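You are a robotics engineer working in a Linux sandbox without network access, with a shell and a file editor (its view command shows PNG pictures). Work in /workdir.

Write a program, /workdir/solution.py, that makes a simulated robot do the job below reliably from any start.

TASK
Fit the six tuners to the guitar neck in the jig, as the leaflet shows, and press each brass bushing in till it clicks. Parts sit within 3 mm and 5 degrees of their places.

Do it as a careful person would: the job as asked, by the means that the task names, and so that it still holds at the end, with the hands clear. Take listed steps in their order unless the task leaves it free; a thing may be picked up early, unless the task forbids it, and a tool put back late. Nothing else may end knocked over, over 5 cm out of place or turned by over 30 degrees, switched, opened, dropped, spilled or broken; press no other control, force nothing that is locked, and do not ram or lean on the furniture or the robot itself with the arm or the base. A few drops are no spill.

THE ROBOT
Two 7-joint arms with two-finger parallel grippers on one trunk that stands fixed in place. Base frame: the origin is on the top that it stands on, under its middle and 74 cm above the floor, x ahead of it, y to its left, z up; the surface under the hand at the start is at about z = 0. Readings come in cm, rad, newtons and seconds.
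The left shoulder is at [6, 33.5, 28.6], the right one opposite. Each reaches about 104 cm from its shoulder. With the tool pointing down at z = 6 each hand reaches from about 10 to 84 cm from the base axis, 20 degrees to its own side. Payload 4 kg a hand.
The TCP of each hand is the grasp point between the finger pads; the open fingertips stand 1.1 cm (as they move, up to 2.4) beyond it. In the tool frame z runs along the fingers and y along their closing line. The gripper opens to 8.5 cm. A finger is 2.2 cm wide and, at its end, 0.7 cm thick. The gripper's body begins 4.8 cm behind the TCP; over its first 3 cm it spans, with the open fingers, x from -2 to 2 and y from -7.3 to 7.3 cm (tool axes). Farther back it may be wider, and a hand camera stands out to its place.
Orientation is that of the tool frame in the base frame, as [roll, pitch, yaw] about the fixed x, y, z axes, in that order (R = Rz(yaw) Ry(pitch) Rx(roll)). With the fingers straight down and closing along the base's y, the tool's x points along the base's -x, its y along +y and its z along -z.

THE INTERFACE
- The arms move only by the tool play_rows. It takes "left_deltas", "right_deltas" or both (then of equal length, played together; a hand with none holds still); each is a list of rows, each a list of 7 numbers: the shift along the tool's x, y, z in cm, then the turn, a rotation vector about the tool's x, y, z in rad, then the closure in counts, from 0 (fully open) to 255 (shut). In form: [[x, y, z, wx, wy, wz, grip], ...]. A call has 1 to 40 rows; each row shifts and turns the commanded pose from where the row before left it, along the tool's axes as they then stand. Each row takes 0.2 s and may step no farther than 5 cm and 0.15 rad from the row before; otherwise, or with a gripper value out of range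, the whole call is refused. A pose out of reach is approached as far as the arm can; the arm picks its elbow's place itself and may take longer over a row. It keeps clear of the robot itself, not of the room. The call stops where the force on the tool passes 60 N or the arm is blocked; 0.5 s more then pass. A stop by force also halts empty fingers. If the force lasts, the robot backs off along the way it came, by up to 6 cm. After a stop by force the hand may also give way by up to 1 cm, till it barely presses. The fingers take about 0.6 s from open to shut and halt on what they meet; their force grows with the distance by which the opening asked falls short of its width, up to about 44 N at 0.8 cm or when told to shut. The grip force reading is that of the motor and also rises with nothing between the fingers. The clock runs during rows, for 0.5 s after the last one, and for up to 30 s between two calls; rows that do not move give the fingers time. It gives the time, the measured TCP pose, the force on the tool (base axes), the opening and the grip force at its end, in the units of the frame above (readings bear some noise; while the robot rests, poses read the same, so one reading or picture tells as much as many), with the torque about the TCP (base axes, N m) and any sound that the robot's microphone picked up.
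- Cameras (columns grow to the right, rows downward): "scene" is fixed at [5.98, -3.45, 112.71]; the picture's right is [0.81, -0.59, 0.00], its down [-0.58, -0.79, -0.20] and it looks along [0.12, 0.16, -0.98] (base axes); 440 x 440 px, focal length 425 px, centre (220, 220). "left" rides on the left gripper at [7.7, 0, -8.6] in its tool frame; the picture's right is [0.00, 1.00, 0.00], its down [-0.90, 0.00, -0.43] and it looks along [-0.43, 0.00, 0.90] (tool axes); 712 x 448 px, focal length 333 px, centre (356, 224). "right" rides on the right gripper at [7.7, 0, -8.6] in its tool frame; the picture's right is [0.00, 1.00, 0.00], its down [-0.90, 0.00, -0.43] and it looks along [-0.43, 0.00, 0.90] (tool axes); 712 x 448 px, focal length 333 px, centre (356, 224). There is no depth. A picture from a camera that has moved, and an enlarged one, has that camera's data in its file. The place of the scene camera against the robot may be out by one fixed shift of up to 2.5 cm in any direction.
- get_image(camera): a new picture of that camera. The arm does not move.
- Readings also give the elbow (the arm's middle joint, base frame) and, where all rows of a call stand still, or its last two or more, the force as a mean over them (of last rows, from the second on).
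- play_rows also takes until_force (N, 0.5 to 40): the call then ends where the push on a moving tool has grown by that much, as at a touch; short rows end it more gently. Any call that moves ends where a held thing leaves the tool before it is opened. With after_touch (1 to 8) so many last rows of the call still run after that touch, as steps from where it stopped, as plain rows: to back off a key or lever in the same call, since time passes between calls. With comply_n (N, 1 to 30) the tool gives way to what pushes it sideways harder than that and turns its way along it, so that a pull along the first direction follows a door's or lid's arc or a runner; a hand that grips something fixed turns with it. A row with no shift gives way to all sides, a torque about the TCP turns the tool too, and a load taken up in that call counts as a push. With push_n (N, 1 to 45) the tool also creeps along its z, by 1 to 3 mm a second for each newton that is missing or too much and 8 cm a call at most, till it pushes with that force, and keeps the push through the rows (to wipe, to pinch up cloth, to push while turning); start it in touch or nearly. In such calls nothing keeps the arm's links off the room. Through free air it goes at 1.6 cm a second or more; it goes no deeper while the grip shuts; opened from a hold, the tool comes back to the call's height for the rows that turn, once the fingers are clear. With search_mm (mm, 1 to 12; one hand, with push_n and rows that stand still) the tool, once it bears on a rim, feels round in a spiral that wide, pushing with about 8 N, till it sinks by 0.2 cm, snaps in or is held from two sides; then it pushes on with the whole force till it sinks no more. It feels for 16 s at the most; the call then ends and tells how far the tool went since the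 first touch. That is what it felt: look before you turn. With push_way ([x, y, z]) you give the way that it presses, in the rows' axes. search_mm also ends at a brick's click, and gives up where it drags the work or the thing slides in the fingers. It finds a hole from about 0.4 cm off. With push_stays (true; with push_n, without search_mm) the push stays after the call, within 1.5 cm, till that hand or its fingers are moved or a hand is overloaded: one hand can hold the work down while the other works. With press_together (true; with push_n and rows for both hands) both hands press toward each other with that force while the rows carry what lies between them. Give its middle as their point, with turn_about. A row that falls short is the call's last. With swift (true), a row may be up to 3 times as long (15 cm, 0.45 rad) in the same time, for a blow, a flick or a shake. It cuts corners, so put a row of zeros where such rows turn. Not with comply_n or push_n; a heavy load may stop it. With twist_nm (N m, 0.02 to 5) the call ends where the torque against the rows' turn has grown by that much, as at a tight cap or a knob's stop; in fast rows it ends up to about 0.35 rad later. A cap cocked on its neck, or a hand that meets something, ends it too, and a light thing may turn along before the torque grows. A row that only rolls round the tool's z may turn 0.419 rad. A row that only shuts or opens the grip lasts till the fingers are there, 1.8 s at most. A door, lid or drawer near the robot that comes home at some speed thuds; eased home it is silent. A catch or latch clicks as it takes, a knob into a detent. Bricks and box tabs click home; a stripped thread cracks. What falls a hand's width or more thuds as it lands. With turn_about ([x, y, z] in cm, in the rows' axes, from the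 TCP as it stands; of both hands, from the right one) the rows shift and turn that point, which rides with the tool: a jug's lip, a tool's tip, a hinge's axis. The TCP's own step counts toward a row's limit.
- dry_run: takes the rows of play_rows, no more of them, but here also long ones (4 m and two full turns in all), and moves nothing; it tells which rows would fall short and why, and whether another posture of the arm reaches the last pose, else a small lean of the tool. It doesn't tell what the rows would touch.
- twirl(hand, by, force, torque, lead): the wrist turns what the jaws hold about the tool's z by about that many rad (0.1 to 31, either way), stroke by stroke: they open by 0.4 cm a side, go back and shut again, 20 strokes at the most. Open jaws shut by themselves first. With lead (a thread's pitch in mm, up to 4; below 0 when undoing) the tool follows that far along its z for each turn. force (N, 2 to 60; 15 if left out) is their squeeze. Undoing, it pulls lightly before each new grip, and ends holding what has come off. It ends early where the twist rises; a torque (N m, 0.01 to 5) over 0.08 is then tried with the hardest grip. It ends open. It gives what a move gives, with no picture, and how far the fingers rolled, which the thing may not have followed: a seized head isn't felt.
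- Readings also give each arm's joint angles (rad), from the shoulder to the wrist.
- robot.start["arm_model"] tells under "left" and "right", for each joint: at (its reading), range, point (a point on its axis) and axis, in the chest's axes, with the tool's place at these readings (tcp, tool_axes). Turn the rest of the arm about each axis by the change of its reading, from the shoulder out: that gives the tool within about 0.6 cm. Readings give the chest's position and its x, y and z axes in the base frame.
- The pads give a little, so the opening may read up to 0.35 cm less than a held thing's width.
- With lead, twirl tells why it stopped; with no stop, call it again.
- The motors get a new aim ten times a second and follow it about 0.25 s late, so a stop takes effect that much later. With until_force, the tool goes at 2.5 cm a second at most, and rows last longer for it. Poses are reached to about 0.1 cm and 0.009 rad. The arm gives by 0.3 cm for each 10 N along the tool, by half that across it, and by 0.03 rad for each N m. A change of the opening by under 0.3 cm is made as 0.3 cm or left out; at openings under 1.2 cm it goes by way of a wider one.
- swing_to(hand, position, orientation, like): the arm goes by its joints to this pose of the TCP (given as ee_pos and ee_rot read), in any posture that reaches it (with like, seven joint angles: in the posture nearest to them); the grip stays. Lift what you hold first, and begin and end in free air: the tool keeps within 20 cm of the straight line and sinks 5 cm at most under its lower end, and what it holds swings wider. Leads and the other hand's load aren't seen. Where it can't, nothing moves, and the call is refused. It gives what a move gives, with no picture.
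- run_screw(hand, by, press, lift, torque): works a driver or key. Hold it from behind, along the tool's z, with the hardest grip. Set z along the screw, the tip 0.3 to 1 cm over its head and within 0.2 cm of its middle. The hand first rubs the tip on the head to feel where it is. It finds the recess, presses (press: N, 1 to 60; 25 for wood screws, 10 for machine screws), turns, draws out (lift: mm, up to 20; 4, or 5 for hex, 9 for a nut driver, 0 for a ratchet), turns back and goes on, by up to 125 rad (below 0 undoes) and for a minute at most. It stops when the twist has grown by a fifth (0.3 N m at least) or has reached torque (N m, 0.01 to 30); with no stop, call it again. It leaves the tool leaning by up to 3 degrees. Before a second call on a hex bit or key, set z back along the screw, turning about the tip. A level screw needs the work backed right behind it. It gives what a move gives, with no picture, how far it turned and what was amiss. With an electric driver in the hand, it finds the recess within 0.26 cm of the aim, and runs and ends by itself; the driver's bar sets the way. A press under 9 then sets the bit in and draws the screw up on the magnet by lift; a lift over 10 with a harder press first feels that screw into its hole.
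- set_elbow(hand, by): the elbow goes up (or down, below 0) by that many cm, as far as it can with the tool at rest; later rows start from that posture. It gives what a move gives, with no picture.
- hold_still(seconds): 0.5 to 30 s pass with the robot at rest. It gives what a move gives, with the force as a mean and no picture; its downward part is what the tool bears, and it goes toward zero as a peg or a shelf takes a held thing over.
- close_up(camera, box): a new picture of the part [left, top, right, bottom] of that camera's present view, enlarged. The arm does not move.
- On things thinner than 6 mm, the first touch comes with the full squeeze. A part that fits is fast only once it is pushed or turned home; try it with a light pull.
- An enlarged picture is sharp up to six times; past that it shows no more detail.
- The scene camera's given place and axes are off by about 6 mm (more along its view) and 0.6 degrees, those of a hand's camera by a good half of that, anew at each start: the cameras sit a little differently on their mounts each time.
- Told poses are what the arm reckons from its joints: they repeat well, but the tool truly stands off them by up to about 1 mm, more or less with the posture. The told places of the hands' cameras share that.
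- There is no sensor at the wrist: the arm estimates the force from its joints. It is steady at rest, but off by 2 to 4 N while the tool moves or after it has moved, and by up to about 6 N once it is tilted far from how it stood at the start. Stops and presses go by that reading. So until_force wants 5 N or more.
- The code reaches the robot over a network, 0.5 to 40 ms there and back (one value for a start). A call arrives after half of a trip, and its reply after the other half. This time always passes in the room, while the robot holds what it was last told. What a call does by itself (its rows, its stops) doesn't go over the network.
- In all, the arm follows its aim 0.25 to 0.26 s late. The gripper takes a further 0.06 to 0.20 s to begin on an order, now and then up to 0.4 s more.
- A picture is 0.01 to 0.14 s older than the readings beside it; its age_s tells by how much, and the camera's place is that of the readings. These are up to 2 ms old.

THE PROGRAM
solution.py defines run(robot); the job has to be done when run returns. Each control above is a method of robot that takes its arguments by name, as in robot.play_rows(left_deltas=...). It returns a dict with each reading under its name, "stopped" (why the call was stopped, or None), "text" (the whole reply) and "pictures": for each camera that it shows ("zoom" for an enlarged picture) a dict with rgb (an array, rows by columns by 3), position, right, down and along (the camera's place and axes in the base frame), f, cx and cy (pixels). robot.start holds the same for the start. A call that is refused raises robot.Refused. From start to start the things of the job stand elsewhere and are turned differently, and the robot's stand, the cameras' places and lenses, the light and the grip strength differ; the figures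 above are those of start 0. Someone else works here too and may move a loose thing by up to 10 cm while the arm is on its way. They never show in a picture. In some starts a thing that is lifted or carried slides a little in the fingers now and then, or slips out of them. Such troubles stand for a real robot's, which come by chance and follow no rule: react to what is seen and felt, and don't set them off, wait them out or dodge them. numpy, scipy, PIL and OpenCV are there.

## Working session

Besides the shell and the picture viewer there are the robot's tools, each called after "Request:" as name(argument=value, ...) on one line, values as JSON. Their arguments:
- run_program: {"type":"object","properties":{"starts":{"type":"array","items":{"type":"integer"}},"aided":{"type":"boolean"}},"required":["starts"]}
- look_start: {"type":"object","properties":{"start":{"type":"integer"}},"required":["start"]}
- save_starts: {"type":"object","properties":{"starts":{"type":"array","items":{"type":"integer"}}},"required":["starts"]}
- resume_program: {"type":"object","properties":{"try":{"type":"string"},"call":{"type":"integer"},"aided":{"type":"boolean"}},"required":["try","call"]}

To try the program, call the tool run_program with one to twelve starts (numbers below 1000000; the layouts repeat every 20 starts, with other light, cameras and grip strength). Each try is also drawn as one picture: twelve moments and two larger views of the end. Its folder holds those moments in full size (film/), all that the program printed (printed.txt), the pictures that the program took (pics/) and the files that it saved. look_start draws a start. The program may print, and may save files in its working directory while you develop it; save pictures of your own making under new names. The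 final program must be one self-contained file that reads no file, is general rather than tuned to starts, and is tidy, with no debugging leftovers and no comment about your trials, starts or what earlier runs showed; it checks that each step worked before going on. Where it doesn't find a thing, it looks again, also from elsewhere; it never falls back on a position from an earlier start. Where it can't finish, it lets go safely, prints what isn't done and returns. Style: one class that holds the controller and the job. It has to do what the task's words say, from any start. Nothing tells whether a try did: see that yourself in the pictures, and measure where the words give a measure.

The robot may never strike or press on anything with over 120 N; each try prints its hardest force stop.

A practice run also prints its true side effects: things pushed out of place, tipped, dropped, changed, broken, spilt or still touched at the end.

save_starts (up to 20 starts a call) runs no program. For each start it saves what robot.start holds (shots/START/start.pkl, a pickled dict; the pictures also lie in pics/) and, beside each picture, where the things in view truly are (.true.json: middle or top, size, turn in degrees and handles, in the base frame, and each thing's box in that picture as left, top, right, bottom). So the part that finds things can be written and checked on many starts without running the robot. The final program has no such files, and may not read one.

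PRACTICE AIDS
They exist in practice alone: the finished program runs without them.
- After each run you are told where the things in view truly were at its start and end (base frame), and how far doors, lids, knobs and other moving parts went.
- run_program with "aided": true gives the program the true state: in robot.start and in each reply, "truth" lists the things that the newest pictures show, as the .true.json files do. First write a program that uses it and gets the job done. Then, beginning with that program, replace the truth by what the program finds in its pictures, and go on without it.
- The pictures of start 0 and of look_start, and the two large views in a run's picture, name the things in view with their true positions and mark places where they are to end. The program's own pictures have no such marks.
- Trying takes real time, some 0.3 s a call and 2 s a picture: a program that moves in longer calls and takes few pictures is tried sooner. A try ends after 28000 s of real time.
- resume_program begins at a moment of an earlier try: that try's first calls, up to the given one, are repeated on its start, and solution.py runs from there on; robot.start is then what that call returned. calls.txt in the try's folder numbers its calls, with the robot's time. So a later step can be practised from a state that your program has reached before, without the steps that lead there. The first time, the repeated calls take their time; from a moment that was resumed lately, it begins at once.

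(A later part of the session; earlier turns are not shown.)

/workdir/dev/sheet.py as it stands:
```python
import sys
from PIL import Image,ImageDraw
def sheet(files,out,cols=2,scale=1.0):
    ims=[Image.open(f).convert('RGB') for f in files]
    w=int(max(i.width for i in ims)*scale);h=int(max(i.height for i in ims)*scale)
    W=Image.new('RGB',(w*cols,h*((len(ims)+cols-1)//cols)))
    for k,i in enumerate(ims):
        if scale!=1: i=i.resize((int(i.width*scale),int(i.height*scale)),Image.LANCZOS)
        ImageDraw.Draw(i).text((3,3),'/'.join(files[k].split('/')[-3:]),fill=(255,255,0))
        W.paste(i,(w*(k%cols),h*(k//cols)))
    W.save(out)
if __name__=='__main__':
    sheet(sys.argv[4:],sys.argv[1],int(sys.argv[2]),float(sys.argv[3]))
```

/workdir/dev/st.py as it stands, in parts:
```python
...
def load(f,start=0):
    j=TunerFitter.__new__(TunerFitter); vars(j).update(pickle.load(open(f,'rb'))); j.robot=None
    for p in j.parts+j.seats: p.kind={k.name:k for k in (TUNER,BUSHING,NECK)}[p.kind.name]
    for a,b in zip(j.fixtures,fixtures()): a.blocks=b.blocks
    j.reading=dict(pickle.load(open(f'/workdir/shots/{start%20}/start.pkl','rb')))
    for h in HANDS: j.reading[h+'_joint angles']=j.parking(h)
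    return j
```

```bash
cd /workdir; cat dev/parts/60_handle.py
```

```text
    # ------------------------------------------------------------ handling

    def plan_move(self, part, targets, limit=np.inf):
        """Choose the hand, grip and postures that take the part to one of the targets (pose, extra cost).

        The limit is on the cost of the grip alone: on how slanted, shallow, hidden and hemmed in it is.
        """
        room = self.room_blocks(without=part)
        blocks = {hand: room + self.robot_blocks(hand, self.parking(OTHER[hand])) for hand in HANDS}
        room += self.trunk_blocks()
        close = nearby(room, part.pose[:3, 3], 45)
        solved = {}

        def posture(hand, *goals):
            key = hand, (np.round(goals, 2) + 0.0).tobytes()
            if key not in solved:
                solved[key] = self.best_posture(hand, goals, hand_balls(2.0), blocks[hand], 0.8)
            return solved[key]

        def takes_for(grip):
            tool = part.pose @ grip.poses[0]
            if not in_view(tool, carry(part.pose, part.kind.balance), close):
                return
            failures = sum(distance(tool, old) < 2 and np.linalg.norm(turn_between(tool, old)) < 0.4 for old in self.failed)
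            for k, pose in enumerate(pose for pose in grip.poses if pads_free(grip, pose)):
                for play, extra in ((1.6, 0), (0.7, 0.25)):
                    tight, back = way_in(part.pose @ pose, grip.width + play, close)
                    cost = grip.cost + 0.06 * k + extra + tight + 0.5 * failures ** 2
                    if cost < limit:
                        yield Record(cost=cost, grip=pose, width=grip.width, opening=grip.width + play, back=back, tight=tight)

        best = None
        for grip in grips_for(part):
            if grip.cost > (limit if best is None else min(limit, best.cost - 0.3)):
                break
            aims = [(target @ grip.roll, extra) for target, extra in targets
                    if slant(target @ grip.roll @ grip.poses[0]) < STEEPEST]
            takes = list(takes_for(grip)) if aims else []
            for target, extra in aims if takes else ():
                take = min(takes, key=lambda take: take.cost + 3 * drop_height(target @ take.grip, grip.width))
                drop = drop_height(target @ take.grip, grip.width)
                first, last = part.pose @ take.grip, shift(z=drop) @ target @ take.grip
                cost = take.cost + extra + 3 * drop + slant_cost(last)
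                if best and cost + 0.3 > best.cost or drop > 1 or way_in(last, grip.width + 0.6, room)[0] > 0.5:
                    continue
                for hand in HANDS:
                    start = posture(hand, first @ shift(z=-take.back), first)
                    end = start and posture(hand, shift(z=HOVER) @ last, last)
                    total = end and cost + start[0] + end[0] + 0.15 * np.abs(end[1] - start[1]).max()
                    if end and (not best or total < best.cost):
                        best = Record(**{**vars(take), "cost": total}, hand=hand, target=target, start=start[1], end=end[1])
        return best

    def open_spots(self, part):
        """A few places on the table with room all round for a slanted hand, the handiest first."""
        grid = carry(self.bench(), [(x, y, 0) for x in range(-30, 21, 3) for y in range(-45, 61, 3)])
        blocks = self.room_blocks(without=part)[len(TABLE):] + self.trunk_blocks()
        room, headroom = (gaps(grid + z * UP, 0, blocks) for z in (0.5, 16))
        spans = np.array([np.linalg.norm((grid - arm.joints[1])[:, :2], axis=1) for arm in self.arms.values()])
        cost = (0.25 * np.linalg.norm(grid - part.pose[:3, 3], axis=1) + np.maximum(np.abs(spans - 44) - 8, 0).min(0)
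                + 2 * np.maximum(10 - room, 0) + np.maximum(22 - headroom, 0) + 99 * (room < 5.5))
        for _ in range(5):
            spot = grid[cost.argmin()]
            cost += 999 * (np.linalg.norm(grid - spot, axis=1) < 12)
            yield spot

    def plan_staging(self, part):
        """Plan to set an awkward part down in the open: more upright, or else so that it can be righted next."""
        def targets(spot, rests):
            return [(shift(*spot) @ spin(z=k * np.pi / 4) @ rest, 2 * tilt(rest)) for rest in rests for k in range(8)]

        def righting(part, spot):
            return self.plan_move(part, targets(spot, better))

        spots, rests = list(self.open_spots(part)), [rest for rest, _ in part.kind.rests]
        alike = max(rests, key=lambda rest: rest[2, :3] @ part.pose[2, :3] - abs(tilt(rest) - tilt(part.pose)))
        better = [rest for rest in rests if tilt(rest) < tilt(alike) - 0.6]
        for spot in spots if better else ():
            if plan := righting(part, spot):
                return plan
        for spot in spots:
            if np.linalg.norm(spot - part.pose[:3, 3]) > 8 and self.plan_move(part, targets(spot, [alike])):
                handy = [(pose, cost) for pose, cost in targets(spot, [alike])
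                         if not better or righting(Record(kind=part.kind, pose=pose), spot)]
                if plan := self.plan_move(part, handy):
                    return plan
        return None

    def take(self, part, plan, home):
        """Look at the part from close by, grip it and lift it."""
        hand, kind, planned = plan.hand, part.kind, part.pose
        print("plan", kind.name, ps(part.pose), hand, round(plan.cost, 2), ps(plan.grip @ spin(y=np.pi)), "tight", round(plan.tight, 2), plan.back, "t", round(self.reading["t"]))  #D
        self.failed.append(planned @ plan.grip)
        self.park(OTHER[hand])
        self.set_opening(hand, plan.opening)
        self.travel(hand, plan.start)
        self.way_out[hand] = shift(z=0.5) @ self.aimed[hand]
        if plan.back > HOVER and self.glide(hand, planned @ plan.grip @ shift(z=-HOVER), 1.0, until_force=8):
            raise Setback(f"the hand does not get in to the {kind.name}")
        pose, far = self.examine(hand, kind, carry(planned, kind.mark), planned)
        if pose is None:
            self.forget(part)
            raise Setback(f"the {kind.name} is not where it was")
        part.pose = rolled_like(pose, planned) if kind is BUSHING else pose
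        if (distance(part.pose, planned) > 1.5 or np.linalg.norm(turn_between(planned, part.pose)) > 0.3
                or way_in(part.pose @ plan.grip, plan.opening, self.room_blocks(without=part))[0] > plan.tight + 2):
            raise Setback(f"the {kind.name} lies otherwise than was thought")
        stopped = self.glide(hand, part.pose @ plan.grip @ shift(z=-2.5), 1.0, until_force=8)
        self.rest(hand, 1)
        near = self.look(hand, carry(part.pose, kind.shape.edges[:, :3]), 0.8)
        part.pose, support = settle([far, near], kind, part.pose)
        self.note("near", near, (kind.shape, part.pose), support=support)  #D
        if support < 0.48:
            self.forget(part)
            raise Setback(f"the {kind.name} has moved")
        if stopped or self.glide(hand, part.pose @ plan.grip, 1.0, until_force=8):
            raise Setback(f"the fingers do not get round the {kind.name}")
        self.set_opening(hand, 0)
        print("  grip", self.opening(hand), ps(inverse(part.pose @ plan.grip) @ self.tool(hand)))  #D
        if not plan.width - 0.3 < self.opening(hand) < plan.width + 0.2:
            self.set_opening(hand, plan.opening)
            raise Setback(f"the grip on the {kind.name} failed")
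        self.failed.pop()
        self.hold(part, hand, home or (plan.start, part.pose))
        self.come_out(hand)

    def hold(self, part, hand, home):
        """Note that the hand has the part, and where it can be put down if need be: a posture and a pose."""
        part.hand, part.width, part.in_hand = hand, self.opening(hand), inverse(self.tool(hand)) @ part.pose
        part.home, self.held = home, part

    def let_go(self, spread=0.8):
        part, self.held = self.held, None
        part.pose = self.tool(part.hand) @ part.in_hand
        self.set_opening(part.hand, part.width + spread)
        self.glide(part.hand, shift(z=4.5) @ self.aimed[part.hand])
        self.rest(part.hand, 1)

    def set_down(self, posture, target):
        """Put the held part down gently."""
        part = self.held
        self.travel(part.hand, posture)
        self.glide(part.hand, shift(z=1.6) @ target @ inverse(part.in_hand))
        self.glide(part.hand, shift(z=-1.9) @ self.aimed[part.hand], 0.2, until_force=6)
        print("  set down", ps(self.tool(part.hand) @ part.in_hand))  #D
        self.let_go()

    def stage(self, part):
        """Move an awkward part to where, or turn it so that, it is easier to take."""
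        plan = self.plan_staging(part)
        if not plan:
            self.failed += [part.pose] * 2
            self.forget(part)
            raise Setback(f"there is no way to take the {part.kind.name}")
        self.take(part, plan, home=(plan.end, plan.target))
        self.set_down(*part.home)
        self.forget(part)
        self.scan(plan.hand, self.look(plan.hand))

    def fetch(self, seat):
        """Bring a loose part over the seat; return it, or None if one had to be readied first."""
        kind, goal = seat.kind, self.jig @ seat.pose
        if not self.loose(kind):
            self.look_round(kind, thorough=True)
            return None
        part = min(self.loose(kind), key=lambda part: (sum(distance(part.pose, old) < 5 for old in self.failed) // 2,
                                                       tilt(part.pose) > 0.5, distance(part.pose, goal)))
        targets = [goal] if kind is TUNER else [goal @ shift(z=kind.release) @ spin(z=k * np.pi / 6) for k in range(12)]
        plan = tilt(part.pose) < 0.6 and self.plan_move(part, [(target, 0) for target in targets], 0.6 + 0.07 * seat.attempts)
        if not plan:
            return self.stage(part)
        self.take(part, plan, home=None)
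        self.travel(plan.hand, plan.end)
        return part

    # ------------------------------------------------------------- fitting

    def look_at_seat(self, hand, seat):
        """A picture of the seat with its surroundings, and the seat's pose as that picture has it."""
        goal, kind = self.jig @ seat.pose, seat.kind
        base, shape = (self.jig, NEST_SHAPE) if kind is TUNER else (self.jig @ shift(z=NECK_SEAT), HEAD_SHAPE)
        poses = [goal] if self.held is None else [goal, self.tool(hand) @ self.held.in_hand]
        points = [carry(base, shape.edges[:, :3]), *(carry(pose, kind.shape.edges[:, :3]) for pose in poses)]
        view = self.look(hand, np.vstack(points), 0.5)
        if self.held is not None:
            self.see_held(view)
        things = [(part.kind.shape, part.pose) for part in self.parts if distance(part.pose, goal) < 14]
        seen, support = fit([covered_by(view, *things)], shape, base, (0.15, 0.03, 0.003, 0.008), 0.3)
        if support < 0.35:
            raise Setback(f"the {kind.name}'s seat is not seen clearly")
        goal = seen @ inverse(base) @ goal
        self.note("seat", view, (shape, seen), *([] if self.held is None else [(kind.shape, self.held.pose)]), support=support)  #D
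        return view, levelled(goal, goal[2, 3])

    def see_held(self, view):
        """Refine how the part sits in the fingers."""
        part = self.held
        tool, turn = self.tool(part.hand), 0.1 if part.kind is TUNER else 0.001
        snug = fit([view], part.kind.shape, tool @ part.in_hand, (0.2, 0.05, 0.01, turn), 0.2)
        slid = fit([view], part.kind.shape, tool @ part.in_hand, (0.4, 0.3, 0.2, turn), 0.5)
        part.pose, support = slid if slid[1] > snug[1] + 0.08 else snug
        print("   held", ps(inverse(tool @ part.in_hand) @ part.pose), round(snug[1], 2), round(slid[1], 2))  #D
        if support < 0.52:
            raise Setback(f"the {part.kind.name} sits badly in the fingers")
        part.in_hand = inverse(tool) @ part.pose

    def insert(self, part, seat):
        """Lower the held part into its seat; where it meets the rim instead, try a little to each side."""
        hand, kind = part.hand, part.kind

        def come_over(goal, height):
            if kind is BUSHING:
                goal = rolled_like(goal, self.tool(hand) @ part.in_hand)
            self.glide(hand, shift(z=kind.rim + height) @ goal @ inverse(part.in_hand), 1.5)

        goal, lag = self.look_at_seat(hand, seat)[1], np.zeros(2)
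        for probes in (PROBES[:6], PROBES):
            come_over(goal, 0.5 if kind is TUNER else 1.2)
            self.rest(hand, 1)
            view, goal = self.look_at_seat(hand, seat)
            sight = carry(goal, (0, 0, kind.rim)) - view.eye
            for along, across, turn in probes:
                aside = kind.play * carry(spin(z=np.arctan2(sight[1], sight[0])), (along, across, 0))
                come_over(shift(*aside[:2] - lag) @ goal @ spin(z=0.04 * turn), 0.35)
                bottom = shift(z=kind.release - kind.rim - 0.35) @ self.aimed[hand]
                self.glide(hand, bottom, 0.15, until_force=kind.force)
                height = (self.tool(hand) @ part.in_hand - goal)[2, 3]
                print("   down", (along, across, turn), bool(self.reading["stopped"]), ps(inverse(goal) @ self.tool(hand) @ part.in_hand))  #D
                if height < (kind.rim + max(kind.release, 0)) / 2:
                    return
                lag = (lag + (self.tool(hand) - bottom)[:2, 3]) / 2 if lag.any() else (self.tool(hand) - bottom)[:2, 3]
                self.glide(hand, shift(z=kind.rim + 0.35 - height) @ self.aimed[hand])
                if abs(height - kind.rim + 0.05) > 0.13:
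                    # The touch tells the rim's true height, and so how far along the line of sight it lies.
                    goal = shift(*sight / sight[2] * np.clip(height - kind.rim + 0.05, -0.3, 0.3)) @ goal
        raise Setback(f"the {kind.name} does not go into its seat")

    def confirm(self, view, part, seat, goal):
        """Whether the picture shows the part lying in its seat, which it has at the goal."""
        lifts = (0,) if part.kind is TUNER else (0, 0.3, 0.6)
        pose, support = max((fit([view], part.kind.shape, shift(z=lift) @ goal, (0.1, 0.03, 0.03, 0.05), 0.2) for lift in lifts),
                            key=lambda item: item[1])
        self.note("confirm", view, (part.kind.shape, pose), support=support)  #D
        print("   lies", ps(inverse(goal) @ pose), round(support, 2))  #D
        seated = support > 0.45 and self.sits(part.kind, inverse(goal) @ pose)
        if seated:
            self.occupy(seat, part)
        else:
            self.forget(part)
        return seated

    def fill(self, seat):
        """Fetch a tuner or bushing and fit it."""
        part = self.fetch(seat)
        if part is not None:
            self.insert(part, seat)
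            self.let_go()
            self.finish(part.hand, part, seat)

    def revisit(self, seat):
        """Come back to a bushing that lies in its seat but has not clicked."""
        hand = self.nest_hand()
        self.park(OTHER[hand])
        self.set_opening(hand, 2.3)
        above = shift(z=HOVER + 2) @ self.jig @ seat.pose
        self.reach(hand, [above @ pointing_down(k * np.pi / 6) for k in range(12)])
        self.finish(hand, seat.part, seat)

    def finish(self, hand, part, seat):
        """Check that the part under the hand lies in its seat, and if it is a bushing, press it."""
        view, goal = self.look_at_seat(hand, seat)
        if not self.confirm(view, part, seat, goal):
            raise Setback(f"the {part.kind.name} does not lie in its seat")
        if seat.kind is BUSHING:
            self.press(hand, seat, goal)

    def press(self, hand, seat, goal):
        """Press the bushing with the fingertips, one on each side of the post, till it clicks."""
        self.set_opening(hand, 0.9)
        home = rolled_like(shift(z=BUSHING_HEIGHT + fingertip(0.9)) @ goal @ pointing_down(0), self.tool(hand))
        clicks = self.clicks
        self.glide(hand, shift(z=1.6) @ home)
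        self.glide(hand, home, 0.2, until_force=8)
        print("   touch", ps(inverse(home) @ self.tool(hand)), self.opening(hand))  #D
        for force in (28, 45):
            if self.clicks == clicks and (self.tool(hand) - home)[2, 3] < 0.8:
                self.push(hand, force, 6)
                print("   push", force, ps(inverse(home) @ self.tool(hand)), self.reading[hand + "_contact_force"], self.clicks - clicks, self.opening(hand))  #D
        seat.done = self.clicks > clicks
        self.set_opening(hand, 2.3)
        self.glide(hand, shift(z=4.5) @ self.aimed[hand])
        if not seat.done:
            raise Setback("the bushing has not clicked")
```

```bash
cd /workdir; cat dev/parts/65_neck.py dev/parts/70_job.py; cat dev/wrap_full.py dev/dbg.py dev/st.py
```

```text
    # ------------------------------------------------------------ the neck

    def plan_neck(self, neck):
        """Choose how to hold the neck near its balance point, so that it can be brought beside the jig and onto it."""
        room = self.room_blocks(without=neck)
        beside = shift(*11 * self.bench()[:2, 0], 8) @ self.jig
        best = None
        for hand, along, yaw, lean in product(HANDS, (0, 2, -2, 4, -4), (0, np.pi), (0, 0.25, -0.25, 0.5, -0.5)):
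            grip = shift(NECK_BALANCE + along, 0, 0.8 + abs(lean)) @ pointing_down(yaw, lean) @ shift(z=-fingertip(4.8))
            cost = 0.3 * abs(along) + 2 * slant_cost(grip) + 4 * (hand == self.nest_hand())
            if best and cost > best.cost or way_in(neck.pose @ grip, 6.6, room)[0] > 0.5:
                continue
            blocks, balls = room + self.robot_blocks(hand, self.parking(OTHER[hand])), hand_balls(6.6)
            start = self.best_posture(hand, [neck.pose @ grip @ shift(z=-HOVER), neck.pose @ grip], balls, blocks)
            goals = [beside @ grip, *(shift(z=z) @ self.jig @ grip for z in (8, NECK_SEAT))]
            end = start and self.best_posture(hand, goals, balls, blocks, near=start[1])
            if end and (not best or cost + start[0] + end[0] < best.cost):
                best = Record(cost=cost + start[0] + end[0], hand=hand, grip=grip, start=start[1], end=end[1])
        return best

    def nest_hand(self):
        return min(HANDS, key=lambda hand: np.linalg.norm(self.arms[hand].joints[1] - carry(self.jig, (25, 0, 0))))

    def take_neck(self, neck, plan):
        hand = plan.hand
        print("plan neck", ps(neck.pose), hand, round(plan.cost, 2), ps(plan.grip @ spin(y=np.pi)), "t", round(self.reading["t"]))  #D
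        self.park(OTHER[hand])
        self.set_opening(hand, 6.6)
        self.travel(hand, plan.start)
        for height in (3, 0):
            view = self.look(hand)
            pose, support = settle_neck(view, neck.pose)
            self.note("neck", view, (NECK.shape, pose), support=support)  #D
            if support < 0.5 or distance(pose @ plan.grip, neck.pose @ plan.grip) > 1:
                self.forget(neck)
                raise Setback("the neck is not where it was")
            neck.pose = pose
            if self.glide(hand, pose @ plan.grip @ shift(z=-height), 1.0, until_force=10):
                raise Setback("the fingers do not get round the neck")
        self.set_opening(hand, 0)
        self.rest(hand, 3)
        print("  grip", self.opening(hand), self.reading[hand + "_contact_force"], self.reading[hand + "_torque"])  #D
        if not 4.2 < self.opening(hand) < 5.4:
            self.set_opening(hand, 6.6)
            raise Setback("the grip on the neck failed")
        self.hold(neck, hand, (plan.start, neck.pose))
        self.glide(hand, shift(z=5) @ self.aimed[hand], 0.7)
        self.rest(hand, 3)  #D
        print("  lifted", self.opening(hand), self.reading[hand + "_contact_force"], self.reading[hand + "_torque"], ps(self.tool(hand) @ neck.in_hand))  #D

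    def watch_jig(self, watcher):
        """Bring the camera over the nest and check the tuners; return the jig's pose as that camera has it."""
        self.set_opening(watcher, FULL_OPENING)
        for yaws in ((0, np.pi), (0.4, -0.4, 2.75, -2.75), (0.8, -0.8, 2.35, -2.35, 1.57, -1.57)):
            try:
                self.look_from(watcher, carry(self.jig, (-3, 0, 7)), 26, yaws=yaws)
                break
            except Setback:
                if self.held is None or len(yaws) > 4:
                    raise
        things = [(part.kind.shape, part.pose) for part in self.known(TUNER)]
        wide, close = self.look(watcher), self.look(watcher, carry(self.jig, NEST_CORNERS), 2.5)
        nest, support = fit([covered_by(close, *things)], NEST_SHAPE, self.jig, (0.3, 0.05, 0.002, 0.02), 0.3)
        board, backing = fit([wide], JIG_SHAPE, nest, (0.05, 0.02, 0.001, 0.01), 0.3)
        self.note("jig", wide, (NEST_SHAPE, nest), (JIG_SHAPE, board), support=backing)  #D
        if support < 0.35:
            raise Setback("the jig is not seen clearly")
        jig = shift(*nest[:3, 3]) @ spin(z=heading(board if backing > 0.4 else nest))
        seated = [self.confirm(close, part, part.seat, jig @ part.seat.pose) for part in self.known(TUNER)]
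        if not all(seated):
            raise Setback("a tuner has left its pocket")
        return jig

    def watch_neck(self, watcher, pose):
        """Where the neck is that should be near the pose."""
        views = [self.look(watcher), self.look(watcher, carry(pose, HEAD_SHAPE.edges[:, :3]), 2)]
        fits = [fit(views, NECK.shape, pose, (0.5, 0.3, 0.02, 0.02), 0.6)]
        if fits[0][1] < 0.55:
            dips = [pose @ shift(NECK_BALANCE) @ spin(y=dip) @ shift(-NECK_BALANCE) for dip in np.linspace(-0.12, 0.12, 7)]
            fits.append(locate(views, NECK.shape, dips, 3, (0.5, 0.5, 0.03, 0.02)))
        pose, support = max(fits, key=lambda item: item[1])
        self.note("wide", views[0], (NECK.shape, pose), support=support)  #D
        if support < 0.45:
            raise Setback("the neck is not seen clearly")
        head = carry(pose, (0, 0, HEAD_TOP))
        return shift(*head) @ spin(z=heading(pose)) @ spin(y=-np.arcsin(pose[2, 0])) @ shift(z=-HEAD_TOP)

    def line_up(self, neck, watcher, goal):
        """Move the held neck to the goal, and correct it till the watching camera finds it there."""
        for _ in range(5):
            self.glide(neck.hand, goal @ inverse(neck.in_hand), 1.2)
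            self.rest(neck.hand, 3)
            pose = self.watch_neck(watcher, self.tool(neck.hand) @ neck.in_hand)
            neck.in_hand = inverse(self.tool(neck.hand)) @ pose
            head, heel = carry(inverse(goal) @ pose, [(0, 0, 0), (HEEL, 0, 0)])
            print("   head", head.round(2), "heel", heel.round(2))  #D
            if np.linalg.norm(head[:2]) < 0.1 and abs(head[2]) < 0.3 and abs(heel[1]) < 0.15 and abs(heel[2]) < 0.6:
                return

    def seat_neck(self, seat):
        """Lower the neck over the posts, while the other hand's camera watches its head."""
        if not self.known(NECK):
            return self.look_round(NECK, thorough=True)
        neck, = self.known(NECK)
        plan = self.plan_neck(neck)
        if not plan:
            raise Setback("there is no way to take the neck")
        holder, watcher = plan.hand, OTHER[plan.hand]
        self.take_neck(neck, plan)
        self.travel(holder, plan.end)
        jig = self.watch_jig(watcher)
        self.glide(holder, shift(z=8) @ jig @ inverse(neck.in_hand), 1.2)
        for sway in (0, 0, 1, -1, 2, -2):
            goal = jig @ seat.pose @ spin(z=0.003 * sway)
            self.line_up(neck, watcher, shift(z=3.8) @ goal)
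            self.glide(holder, shift(z=2.9) @ goal @ inverse(neck.in_hand), 0.4)
            self.glide(holder, shift(z=-0.8) @ goal @ inverse(neck.in_hand), 0.15, until_force=9)
            height = (self.tool(holder) @ neck.in_hand - goal)[2, 3]
            print("   down", sway, ps(inverse(goal) @ self.tool(holder) @ neck.in_hand))  #D
            if height < 0.45:
                break
            self.glide(holder, shift(z=3.8 - height) @ self.aimed[holder], 0.5)
        else:
            raise Setback("the neck does not go down over the posts")
        self.let_go(spread=1.6)
        neck.pose = self.watch_neck(watcher, goal)
        head, heel = carry(inverse(jig @ seat.pose) @ neck.pose, [(0, 0, 0), (HEEL, 0, 0)])
        print("   final head", head.round(2), "heel", heel.round(2))  #D
        if np.linalg.norm(head[:2]) > 0.25 or head[2] > 0.3 or abs(heel[1]) > 0.6 or heel[2] > 0.8:
            raise Setback("the neck does not lie flat in the jig")
        self.occupy(seat, neck)

    # ------------------------------------------------------------- the job

    def list_seats(self):
        """The places to fill, in the leaflet's order."""
        near = -np.sign(self.jig[:2, 1] @ self.jig[:2, 3])
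        rows = [(f"{row} row, place {k + 1}", shift(x, side * y) @ spin(z=-side * np.pi / 2))
                for row, side in (("near", near), ("far", -near)) for k, (x, y) in enumerate(POSTS)]
        steps = ((TUNER, shift(POCKET_MIDDLE, 0, NEST_FLOOR), rows), (NECK, shift(z=NECK_SEAT), [("on the jig", np.eye(4))]),
                 (BUSHING, shift(z=NECK_SEAT + HEAD_TOP - BARREL), rows))
        self.seats = [Record(kind=kind, name=name, pose=pose @ offset, part=None, done=False, attempts=0)
                      for kind, offset, places in steps for name, pose in places]

    def attempt(self, step, *arguments):
        """Run a step and return whether it went through; after a setback, come clear."""
        try:
            step(*arguments)
            return True
        except (Setback, self.robot.Refused) as reason:
            print(f"Setback: {reason}.")
            print("     at", self.reading["t"])  #D
        with suppress(Setback, self.robot.Refused):
            self.recover()
        return False

    def recover(self):
        """Lift the hands off the work, and put back what is held."""
        for hand in HANDS:
            self.come_out(hand)
        if self.held is not None:
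            self.park(OTHER[self.held.hand])
            self.set_down(*self.held.home)

    def prepare(self):
        """Find the jig, learn how the cameras sit and look the bench over; return whether that worked."""
        steps = (self.find_jig,), (self.calibrate, "left"), (self.calibrate, "right"), (self.list_seats,), (self.survey,)
        return all(any(self.attempt(*step) for _ in range(3)) for step in steps)

    def advance(self, seat):
        """Make one attempt at what the seat still needs."""
        if self.held is not None:
            self.recover()
        elif self.clue is not None and len(self.known(seat.kind)) < seat.kind.count:
            self.look_round(seat.kind, thorough=False)
        elif seat.kind is NECK:
            self.seat_neck(seat)
        elif seat.part is None:
            self.fill(seat)
        else:
            self.revisit(seat)

    def assemble(self):
        while True:
            seat = next((seat for seat in self.seats if not seat.done), None)
            if seat is None or seat.attempts == 20:
                return
            seat.attempts += 1
            self.checkpoint()  #D
            self.attempt(self.advance, seat)

    def put_away(self):
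        """Lower what is still held till it rests on something, and let it go."""
        if self.held is not None:
            hand = self.held.hand
            self.glide(hand, shift(z=-self.tool(hand)[2, 3]) @ self.aimed[hand], 0.5, until_force=6)
            self.let_go()

    def do_job(self):
        if self.prepare():
            self.assemble()
        self.attempt(self.put_away)
        for hand in HANDS:
            self.attempt(self.park, hand)
        missing = [f"{seat.kind.name} ({seat.name})" for seat in self.seats if not seat.done]
        if self.seats and not missing:
            print("The job is done.")
        else:
            print("Not done:", ", ".join(missing) or "the whole job")


def run(robot):
    TunerFitter(robot).do_job()
import sys
sys.path.insert(0,'/workdir/dev')
from dbg import *
def run(robot):
    j=Dbg(robot); j.do_job(); j.checkpoint()
import sys,pickle,time,json,glob
sys.path.insert(0,'/workdir/dev')
import builtins
LOG=open('log.txt','a',1)
_p=builtins.print
def lp(*a,**k):
    _p(*a,file=LOG)
    if a and isinstance(a[0],str) and a[0].startswith(('Setback','Not','The job','REFUSED','state','!')): _p(*a)
import main
from main import *
main.print=lp
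print=lp
np.set_printoptions(precision=3,suppress=True,linewidth=170)
def ps(T): return '%s y%.1f t%.1f'%(T[:3,3].round(2),np.degrees(heading(T)),np.degrees(tilt(T)))
main.ps=ps
class Dbg(TunerFitter):
    n=0
    def note(self,tag,v,*things,support=0):
        im=v.rgb.astype(np.uint8).copy()
        for (shape,pose),col in zip(things,[(0,255,255),(0,255,0),(255,0,255),(255,255,0)]*20):
            for p in visible_edges(v,shape,pose).pixels: cv2.circle(im,tuple(np.round(p*16).astype(int).tolist()),10,col,-1,cv2.LINE_AA,4)
        cv2.putText(im,'%d %s %.2f'%(self.n,tag,support),(4,16),0,.55,(255,255,0),1,cv2.LINE_AA)
        cv2.imwrite('o%03d.jpg'%self.n,im[...,::-1],[1,92]); w=dict(vars(v)); w['rgb']=v.rgb.astype(np.uint8); del w['tone']
        pickle.dump((w,[p for _,p in things],tag),open('o%03d.pk'%self.n,'wb'))
        print(' ',self.n,tag,' | '.join(ps(p) for _,p in things),round(support,2)); self.n+=1
    def save_state(self,name):
        d={k:v for k,v in vars(self).items() if k not in('robot','reading')}
        pickle.dump(d,open(name+'.state','wb')); print('  state',name,'t',self.reading['t'])
    def checkpoint(self): self.save_state('t%04d'%self.reading['t'])
    @classmethod
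    def load(cls,robot,f):
        j=cls.__new__(cls); vars(j).update(pickle.load(open(f,'rb'))); j.robot=robot
        for p in j.parts+j.seats: p.kind={k.name:k for k in (TUNER,BUSHING,NECK)}[p.kind.name]
        j.reading=robot.start
        if 'left_ee_pos' not in j.reading: j.command('hold_still',seconds=.5)
        return j
    verbose=False
    def command(self,control,**a):
        try: return super().command(control,**a)
        finally:
            t=self.reading['text']
            if self.verbose: print('   >>',control,{k:v for k,v in a.items() if 'deltas' not in k},[l for l in t.split('\n') if not l.startswith(('right_','left_j','left_el','chest','left_ee_rot'))])
            else:
                extra=[l for l in t.split('\n') if l.startswith('heard') or l.startswith('stopped') and 'as was asked' not in l]
                if extra: print('   >>',control,extra)
import sys,pickle,time,glob
sys.path.insert(0,'/workdir/dev')
import main
from main import *
np.set_printoptions(precision=2,suppress=True,linewidth=170)
def ps(T): return '%s y%.1f t%.1f'%(T[:3,3].round(2),np.degrees(heading(T)),np.degrees(tilt(T)))
main.ps=ps
def load(f,start=0):
    j=TunerFitter.__new__(TunerFitter); vars(j).update(pickle.load(open(f,'rb'))); j.robot=None
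    for p in j.parts+j.seats: p.kind={k.name:k for k in (TUNER,BUSHING,NECK)}[p.kind.name]
    for a,b in zip(j.fixtures,fixtures()): a.blocks=b.blocks
    j.reading=dict(pickle.load(open(f'/workdir/shots/{start%20}/start.pkl','rb')))
    for h in HANDS: j.reading[h+'_joint angles']=j.parking(h)
    return j
```

```bash
cd /workdir; sed -n 225,282p runs/034_start25/calls.txt | tr '\n' ';'; echo; ls runs/034_start25/pics | tail -24; cat runs/034_start25/pics/$(ls runs/034_start25/pics | grep json | tail -1)
```

```text
225 464.6 s play_rows;226 467.8 s swing_to;227 468.7 s swing_to;228 469.8 s play_rows;229 471.7 s play_rows;230 472.8 s play_rows;231 473.9 s play_rows;232 474.6 s play_rows;233 474.7 s get_image;234 474.7 s close_up;235 480.6 s play_rows;236 487.8 s swing_to;237 488.8 s swing_to;238 488.8 s close_up;239 494.8 s play_rows;240 495.5 s play_rows;241 495.5 s close_up;242 497.1 s play_rows;243 498.2 s play_rows;244 499.0 s play_rows;245 500.1 s play_rows;246 501.4 s swing_to;247 511.5 s swing_to;248 512.7 s swing_to;249 513.9 s play_rows;250 516.6 s play_rows;251 517.7 s play_rows;252 518.8 s play_rows;253 519.6 s play_rows;254 519.6 s get_image;255 519.6 s close_up;256 527.8 s play_rows;257 534.3 s swing_to;258 535.2 s swing_to;259 535.2 s close_up;260 539.4 s play_rows;261 540.1 s play_rows;262 540.1 s close_up;263 541.7 s play_rows;264 542.8 s play_rows;265 543.6 s play_rows;266 544.8 s play_rows;267 553.2 s swing_to;268 553.2 s close_up;269 554.6 s play_rows;270 555.4 s play_rows;271 555.4 s close_up;272 556.2 s play_rows;273 558.8 s play_rows;274 560.4 s play_rows;275 561.5 s play_rows;276 562.2 s play_rows;277 562.3 s close_up;278 568.0 s swing_to;279 569.1 s play_rows;280 582.8 s play_rows;281 595.7 s play_rows;282 608.6 s play_rows;
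258_zoom.json
258_zoom.png
270_right.json
270_right.png
271_zoom.json
271_zoom.png
276_zoom.json
276_zoom.png
279_zoom.json
279_zoom.png
293_right.json
293_right.png
294_zoom.json
294_zoom.png
298_zoom.json
298_zoom.png
302_zoom.json
302_zoom.png
308_zoom.json
308_zoom.png
311_zoom.json
311_zoom.png
317_zoom.json
317_zoom.png
{"position": [34.19, 3.38, 19.69], "right": [0.8634, -0.5044, 0.0144], "down": [-0.462, -0.7788, 0.4244], "along": [-0.2028, -0.373, -0.9054], "f": 736.0, "cx": 352.5, "cy": 197.9, "age_s": 0.02}
```

```bash
cd /workdir; P=runs/034_start25/pics; python3 dev/sheet.py /tmp/a.png 3 0.6 $P/293_right.png $P/294_zoom.png $P/298_zoom.png $P/302_zoom.png $P/308_zoom.png $P/311_zoom.png $P/317_zoom.png runs/034_start25/film/09_481s.png runs/034_start25/film/10_647s.png
```

```text
(no output)
```

View /tmp/a.png

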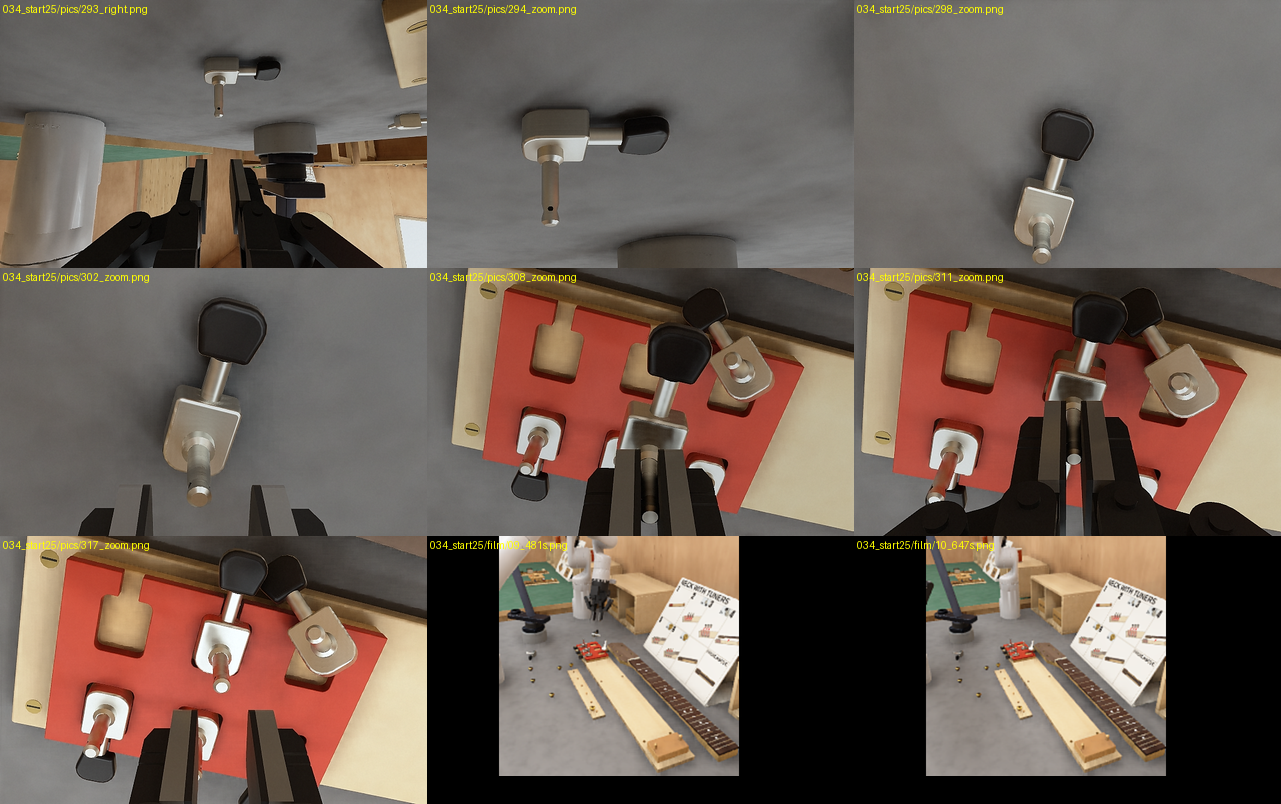

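```bash
cd /workdir; P=runs/034_start25/pics; ls $P | grep png | tr '\n' ' '; sed -n 150,226p runs/034_start25/calls.txt | tr '\n' ';'
```

```text
000_left.png 000_right.png 000_scene.png 002_left.png 003_zoom.png 010_zoom.png 014_zoom.png 017_zoom.png 021_zoom.png 024_zoom.png 035_zoom.png 039_zoom.png 042_zoom.png 046_zoom.png 049_zoom.png 052_right.png 053_zoom.png 054_zoom.png 055_zoom.png 056_zoom.png 059_right.png 060_zoom.png 062_zoom.png 063_zoom.png 064_zoom.png 066_zoom.png 067_zoom.png 068_zoom.png 077_left.png 078_zoom.png 080_zoom.png 081_zoom.png 086_left.png 087_zoom.png 089_zoom.png 090_zoom.png 094_zoom.png 097_zoom.png 107_left.png 108_zoom.png 112_zoom.png 116_zoom.png 123_zoom.png 126_zoom.png 132_zoom.png 143_zoom.png 146_zoom.png 154_zoom.png 157_zoom.png 163_zoom.png 166_zoom.png 170_zoom.png 176_zoom.png 179_zoom.png 186_zoom.png 189_zoom.png 192_zoom.png 202_right.png 203_zoom.png 204_zoom.png 210_zoom.png 213_zoom.png 227_right.png 228_zoom.png 232_zoom.png 235_zoom.png 242_zoom.png 245_zoom.png 251_zoom.png 255_zoom.png 258_zoom.png 270_right.png 271_zoom.png 276_zoom.png 279_zoom.png 293_right.png 294_zoom.png 298_zoom.png 302_zoom.png 308_zoom.png 311_zoom.png 317_zoom.png 150 288.8 s close_up;151 289.5 s play_rows;152 291.7 s play_rows;153 292.8 s play_rows;154 294.0 s play_rows;155 294.7 s play_rows;156 294.7 s close_up;157 299.6 s play_rows;158 301.5 s swing_to;159 301.6 s close_up;160 305.4 s play_rows;161 306.1 s play_rows;162 306.1 s close_up;163 307.7 s play_rows;164 309.0 s play_rows;165 309.7 s play_rows;166 310.9 s play_rows;167 316.9 s swing_to;168 318.0 s play_rows;169 321.6 s swing_to;170 323.5 s play_rows;171 323.6 s get_image;172 323.6 s close_up;173 329.8 s close_up;174 359.3 s play_rows;175 366.5 s swing_to;176 370.6 s play_rows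;177 370.6 s close_up;178 374.4 s play_rows;179 375.1 s play_rows;180 375.1 s close_up;181 376.7 s play_rows;182 378.2 s play_rows;183 379.0 s play_rows;184 381.1 s play_rows;185 383.3 s swing_to;186 388.4 s swing_to;187 390.1 s swing_to;188 391.2 s play_rows;189 393.7 s play_rows;190 395.2 s play_rows;191 396.4 s play_rows;192 397.1 s play_rows;193 397.1 s get_image;194 397.1 s close_up;195 405.0 s play_rows;196 409.9 s swing_to;197 410.0 s close_up;198 413.7 s play_rows;199 414.4 s play_rows;200 414.5 s close_up;201 416.1 s play_rows;202 417.4 s play_rows;203 418.1 s play_rows;204 419.2 s play_rows;205 427.7 s swing_to;206 427.7 s close_up;207 429.1 s play_rows;208 429.8 s play_rows;209 429.9 s close_up;210 430.7 s play_rows;211 433.1 s play_rows;212 434.2 s play_rows;213 435.4 s play_rows;214 436.1 s play_rows;215 436.1 s close_up;216 449.2 s play_rows;217 451.0 s swing_to;218 451.0 s close_up;219 459.1 s play_rows;220 459.8 s play_rows;221 459.8 s close_up;222 461.4 s play_rows;223 462.8 s play_rows;224 463.5 s play_rows;225 464.6 s play_rows;226 467.8 s swing_to;
```

```bash
cd /workdir; P=runs/034_start25/pics; python3 dev/sheet.py /tmp/a.png 4 0.45 $(for n in 186_zoom 189_zoom 192_zoom 202_right 203_zoom 204_zoom 210_zoom 213_zoom 227_right 228_zoom 232_zoom 235_zoom 242_zoom 245_zoom 251_zoom 255_zoom 258_zoom 270_right 271_zoom 276_zoom; do echo $P/$n.png; done)
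```

```text
(no output)
```

View /tmp/a.png

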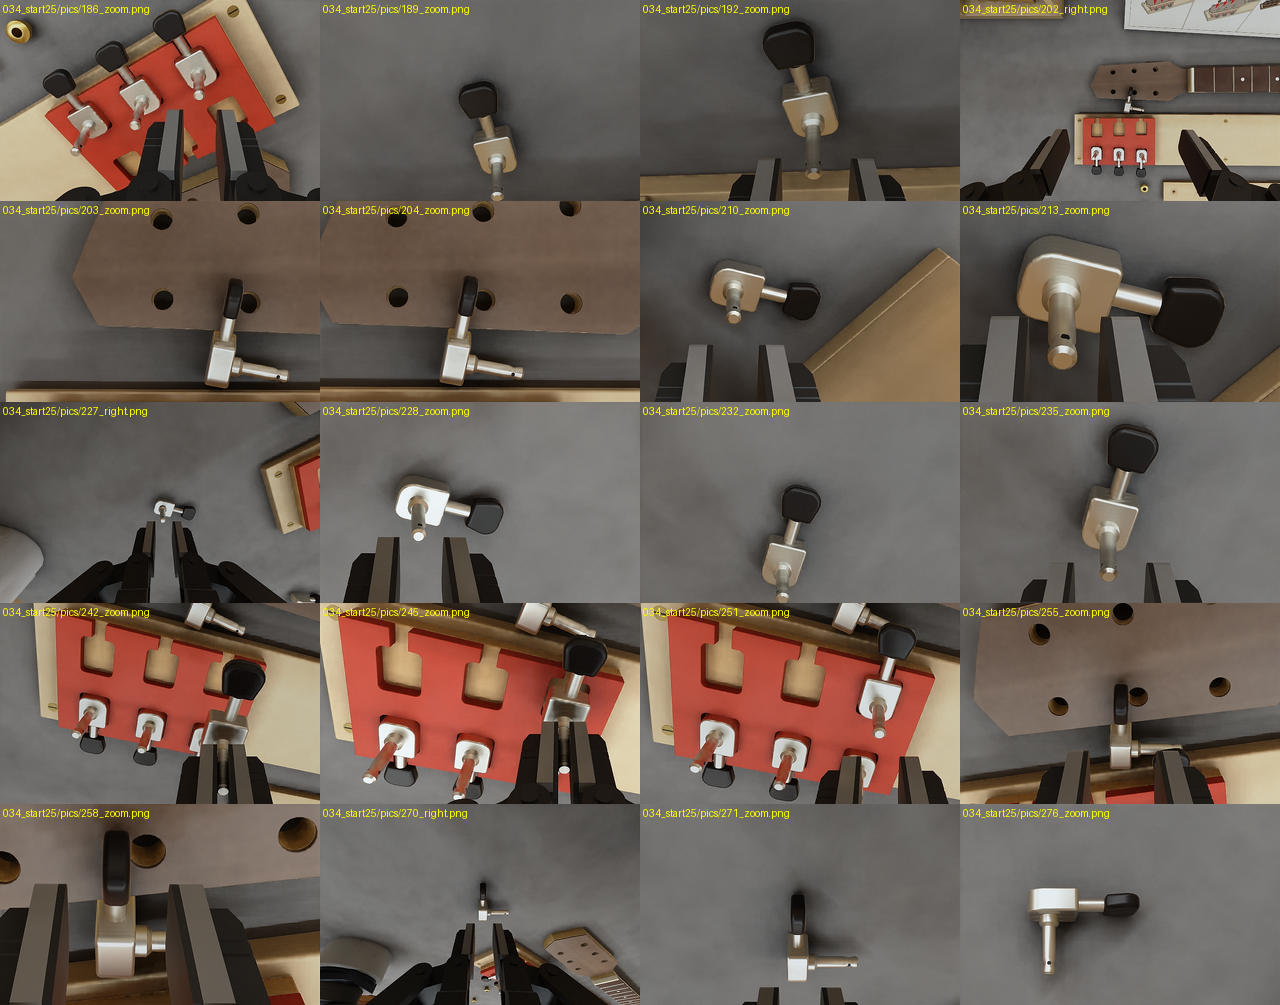

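```bash
cd /workdir; ls runs/031_start5/*.state | head -3; cat dev/chain.py; cat dev/off.py | head -60; cat dev/ed.py; cat dev/pd; python3 - <<E
import json
for n in ('107_left','108_zoom'): print(json.load(open(f'/workdir/runs/034_start25/pics/{n}.json')))
E
```

```text
runs/031_start5/t0123.state
runs/031_start5/t0156.state
runs/031_start5/t0210.state
"""offline: drop a part at random places/rests and follow the staging chain"""
from st import *
f,start,kindname,n,seed=sys.argv[1],int(sys.argv[2]),sys.argv[3],int(sys.argv[4]),int(sys.argv[5])
j=load(f,start); kind={'t':TUNER,'b':BUSHING}[kindname]
seat=next(s for s in j.seats if s.kind is kind and not s.done); part=j.loose(kind)[0]; goal=j.jig@seat.pose
rng=np.random.default_rng(seed); B=j.bench()
for i in range(n):
    ri=i%min(5,len(kind.rests))
    while True:
        pose=B@shift(rng.uniform(-25,20),rng.uniform(-20,45))@spin(z=rng.uniform(0,7))@kind.rests[ri][0]
        if gaps(carry(pose,kind.balls[:,:3]),kind.balls[:,3],j.room_blocks(without=part)[1:]+j.trunk_blocks()).min()>0: break
    part.pose=pose; out=[]; t=time.time(); p0=carry(inverse(B),pose[:3,3])[:2].round(1)
    for a in range(1,6):
        targets = [goal] if kind is TUNER else [goal @ shift(z=kind.release) @ spin(z=k * np.pi / 6) for k in range(12)]
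        plan = tilt(part.pose) < 0.6 and j.plan_move(part, [(x, 0) for x in targets], 0.6 + 0.07 * a)
        if plan: out.append('OK'); break
        plan=j.plan_staging(part)
        if not plan: out.append('NONE'); break
        out.append('%s %s t%.0f c%.1f sl%.0f/%.0f'%(plan.hand[0],carry(inverse(B),plan.target[:3,3])[:2].round(0),np.degrees(tilt(plan.target)),plan.cost,np.degrees(slant(part.pose@plan.grip)),np.degrees(slant(plan.target@plan.grip)))); part.pose=plan.target
        if kind is TUNER and 1<tilt(part.pose)<1.1: part.pose=levelled(part.pose)
    print(ri,p0,' -> '.join(out),'%.0fs'%(time.time()-t),flush=True)
"""offline helpers"""
import sys,json,pickle,glob,os
sys.path.insert(0,'/workdir/dev')
import numpy as np, cv2
from PIL import Image
np.set_printoptions(precision=3,suppress=True,linewidth=170)
ns={}
for f in sorted(glob.glob('/workdir/dev/parts/[123]*.py')):
    if 'class' not in os.path.basename(f): exec(compile(open(f).read(),f,'exec'),globals())
def tool_of(pic):
    T=shift(*pic['position']); T[:3,:3]=Rotation.from_matrix(np.column_stack([pic[k] for k in ('right','down','along')])).as_matrix()
    M=shift(*CAMERA_IN_TOOL)@spin(y=-CAMERA_PITCH)@spin(z=np.pi/2)
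    return T@inverse(M)
def vpk(f,mount=np.zeros(6),opening=8.52):
    pic=pickle.load(open(f,'rb'))[0]; return make_view(pic,mount,tool_of(pic),opening)
def rawpic(f):
    f=f.rsplit('.',1)[0]; pic={k:(np.array(v) if isinstance(v,list) else v) for k,v in json.load(open(f+'.json')).items()}; pic['rgb']=np.array(Image.open(f+'.png').convert('RGB')); return pic
def vpng(f,mount=np.zeros(6),opening=8.52):
    pic=rawpic(f); return make_view(pic,mount,tool_of(pic),opening)
def draw(view,*things,text=None,im=None):
    im=view.rgb.astype(np.uint8).copy() if im is None else im
    for (shape,pose),col in zip(things,[(0,255,255),(0,255,0),(255,0,255),(255,255,0)]*20):
        for p in visible_edges(view,shape,pose).pixels: cv2.circle(im,tuple(np.round(p*16).astype(int).tolist()),10,col,-1,cv2.LINE_AA,4)
    if text: cv2.putText(im,text,(4,16),0,.5,(255,255,0),1,cv2.LINE_AA)
    return im
def tile(ims,out,cols=2,scale=1):
    if scale!=1: ims=[cv2.resize(i,None,fx=scale,fy=scale,interpolation=cv2.INTER_AREA) for i in ims]
    h=max(i.shape[0] for i in ims);w=max(i.shape[1] for i in ims)
    W=np.zeros((h*((len(ims)+cols-1)//cols),w*cols,3),np.uint8)
    for k,i in enumerate(ims): W[h*(k//cols):h*(k//cols)+i.shape[0],w*(k%cols):w*(k%cols)+i.shape[1]]=i
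    Image.fromarray(W).save(out)
def ps(T): return '%s yaw %.2f tilt %.2f'%(T[:3,3].round(3),np.degrees(heading(T)),np.degrees(tilt(T)))
def opk(f):
    w,poses,tag=pickle.load(open(f,'rb')); v=Record(**w); v.rgb=v.rgb.astype(np.float32); v.tone=np.log(v.rgb+20); return v,poses
def gam(v,g=.55): return (255*(v.rgb/255)**g).astype(np.uint8)

def sub(p,a,b):
    p='/workdir/dev/parts/'+p; s=open(p).read(); assert s.count(a)==1,(p,a,s.count(a)); open(p,'w').write(s.replace(a,b))
def cut(p,a,b,new=''):
    p='/workdir/dev/parts/'+p; s=open(p).read(); assert s.count(a)==1,(p,a,s.count(a)); i=s.index(a); j=s.index(b,i) if b else len(s); open(p,'w').write(s[:i]+new+s[j:])
#!/bin/sh
PYTHONPATH=$PYTHONPATH:/workdir/dev exec python3 "$@"
{'position': [11.17, -16.26, 29.97], 'right': [-0.9666, -0.2561, -0.001], 'down': [-0.2561, 0.9666, 0.0045], 'along': [-0.0001, 0.0046, -1.0], 'f': 333.2, 'cx': 356.0, 'cy': 224.0, 'age_s': 0.047}
{'position': [11.17, -16.26, 29.97], 'right': [-0.9666, -0.2561, -0.001], 'down': [-0.2561, 0.9666, 0.0044], 'along': [-0.0001, 0.0045, -1.0], 'f': 1332.8, 'cx': 274.4, 'cy': 185.4, 'age_s': 0.031}
```

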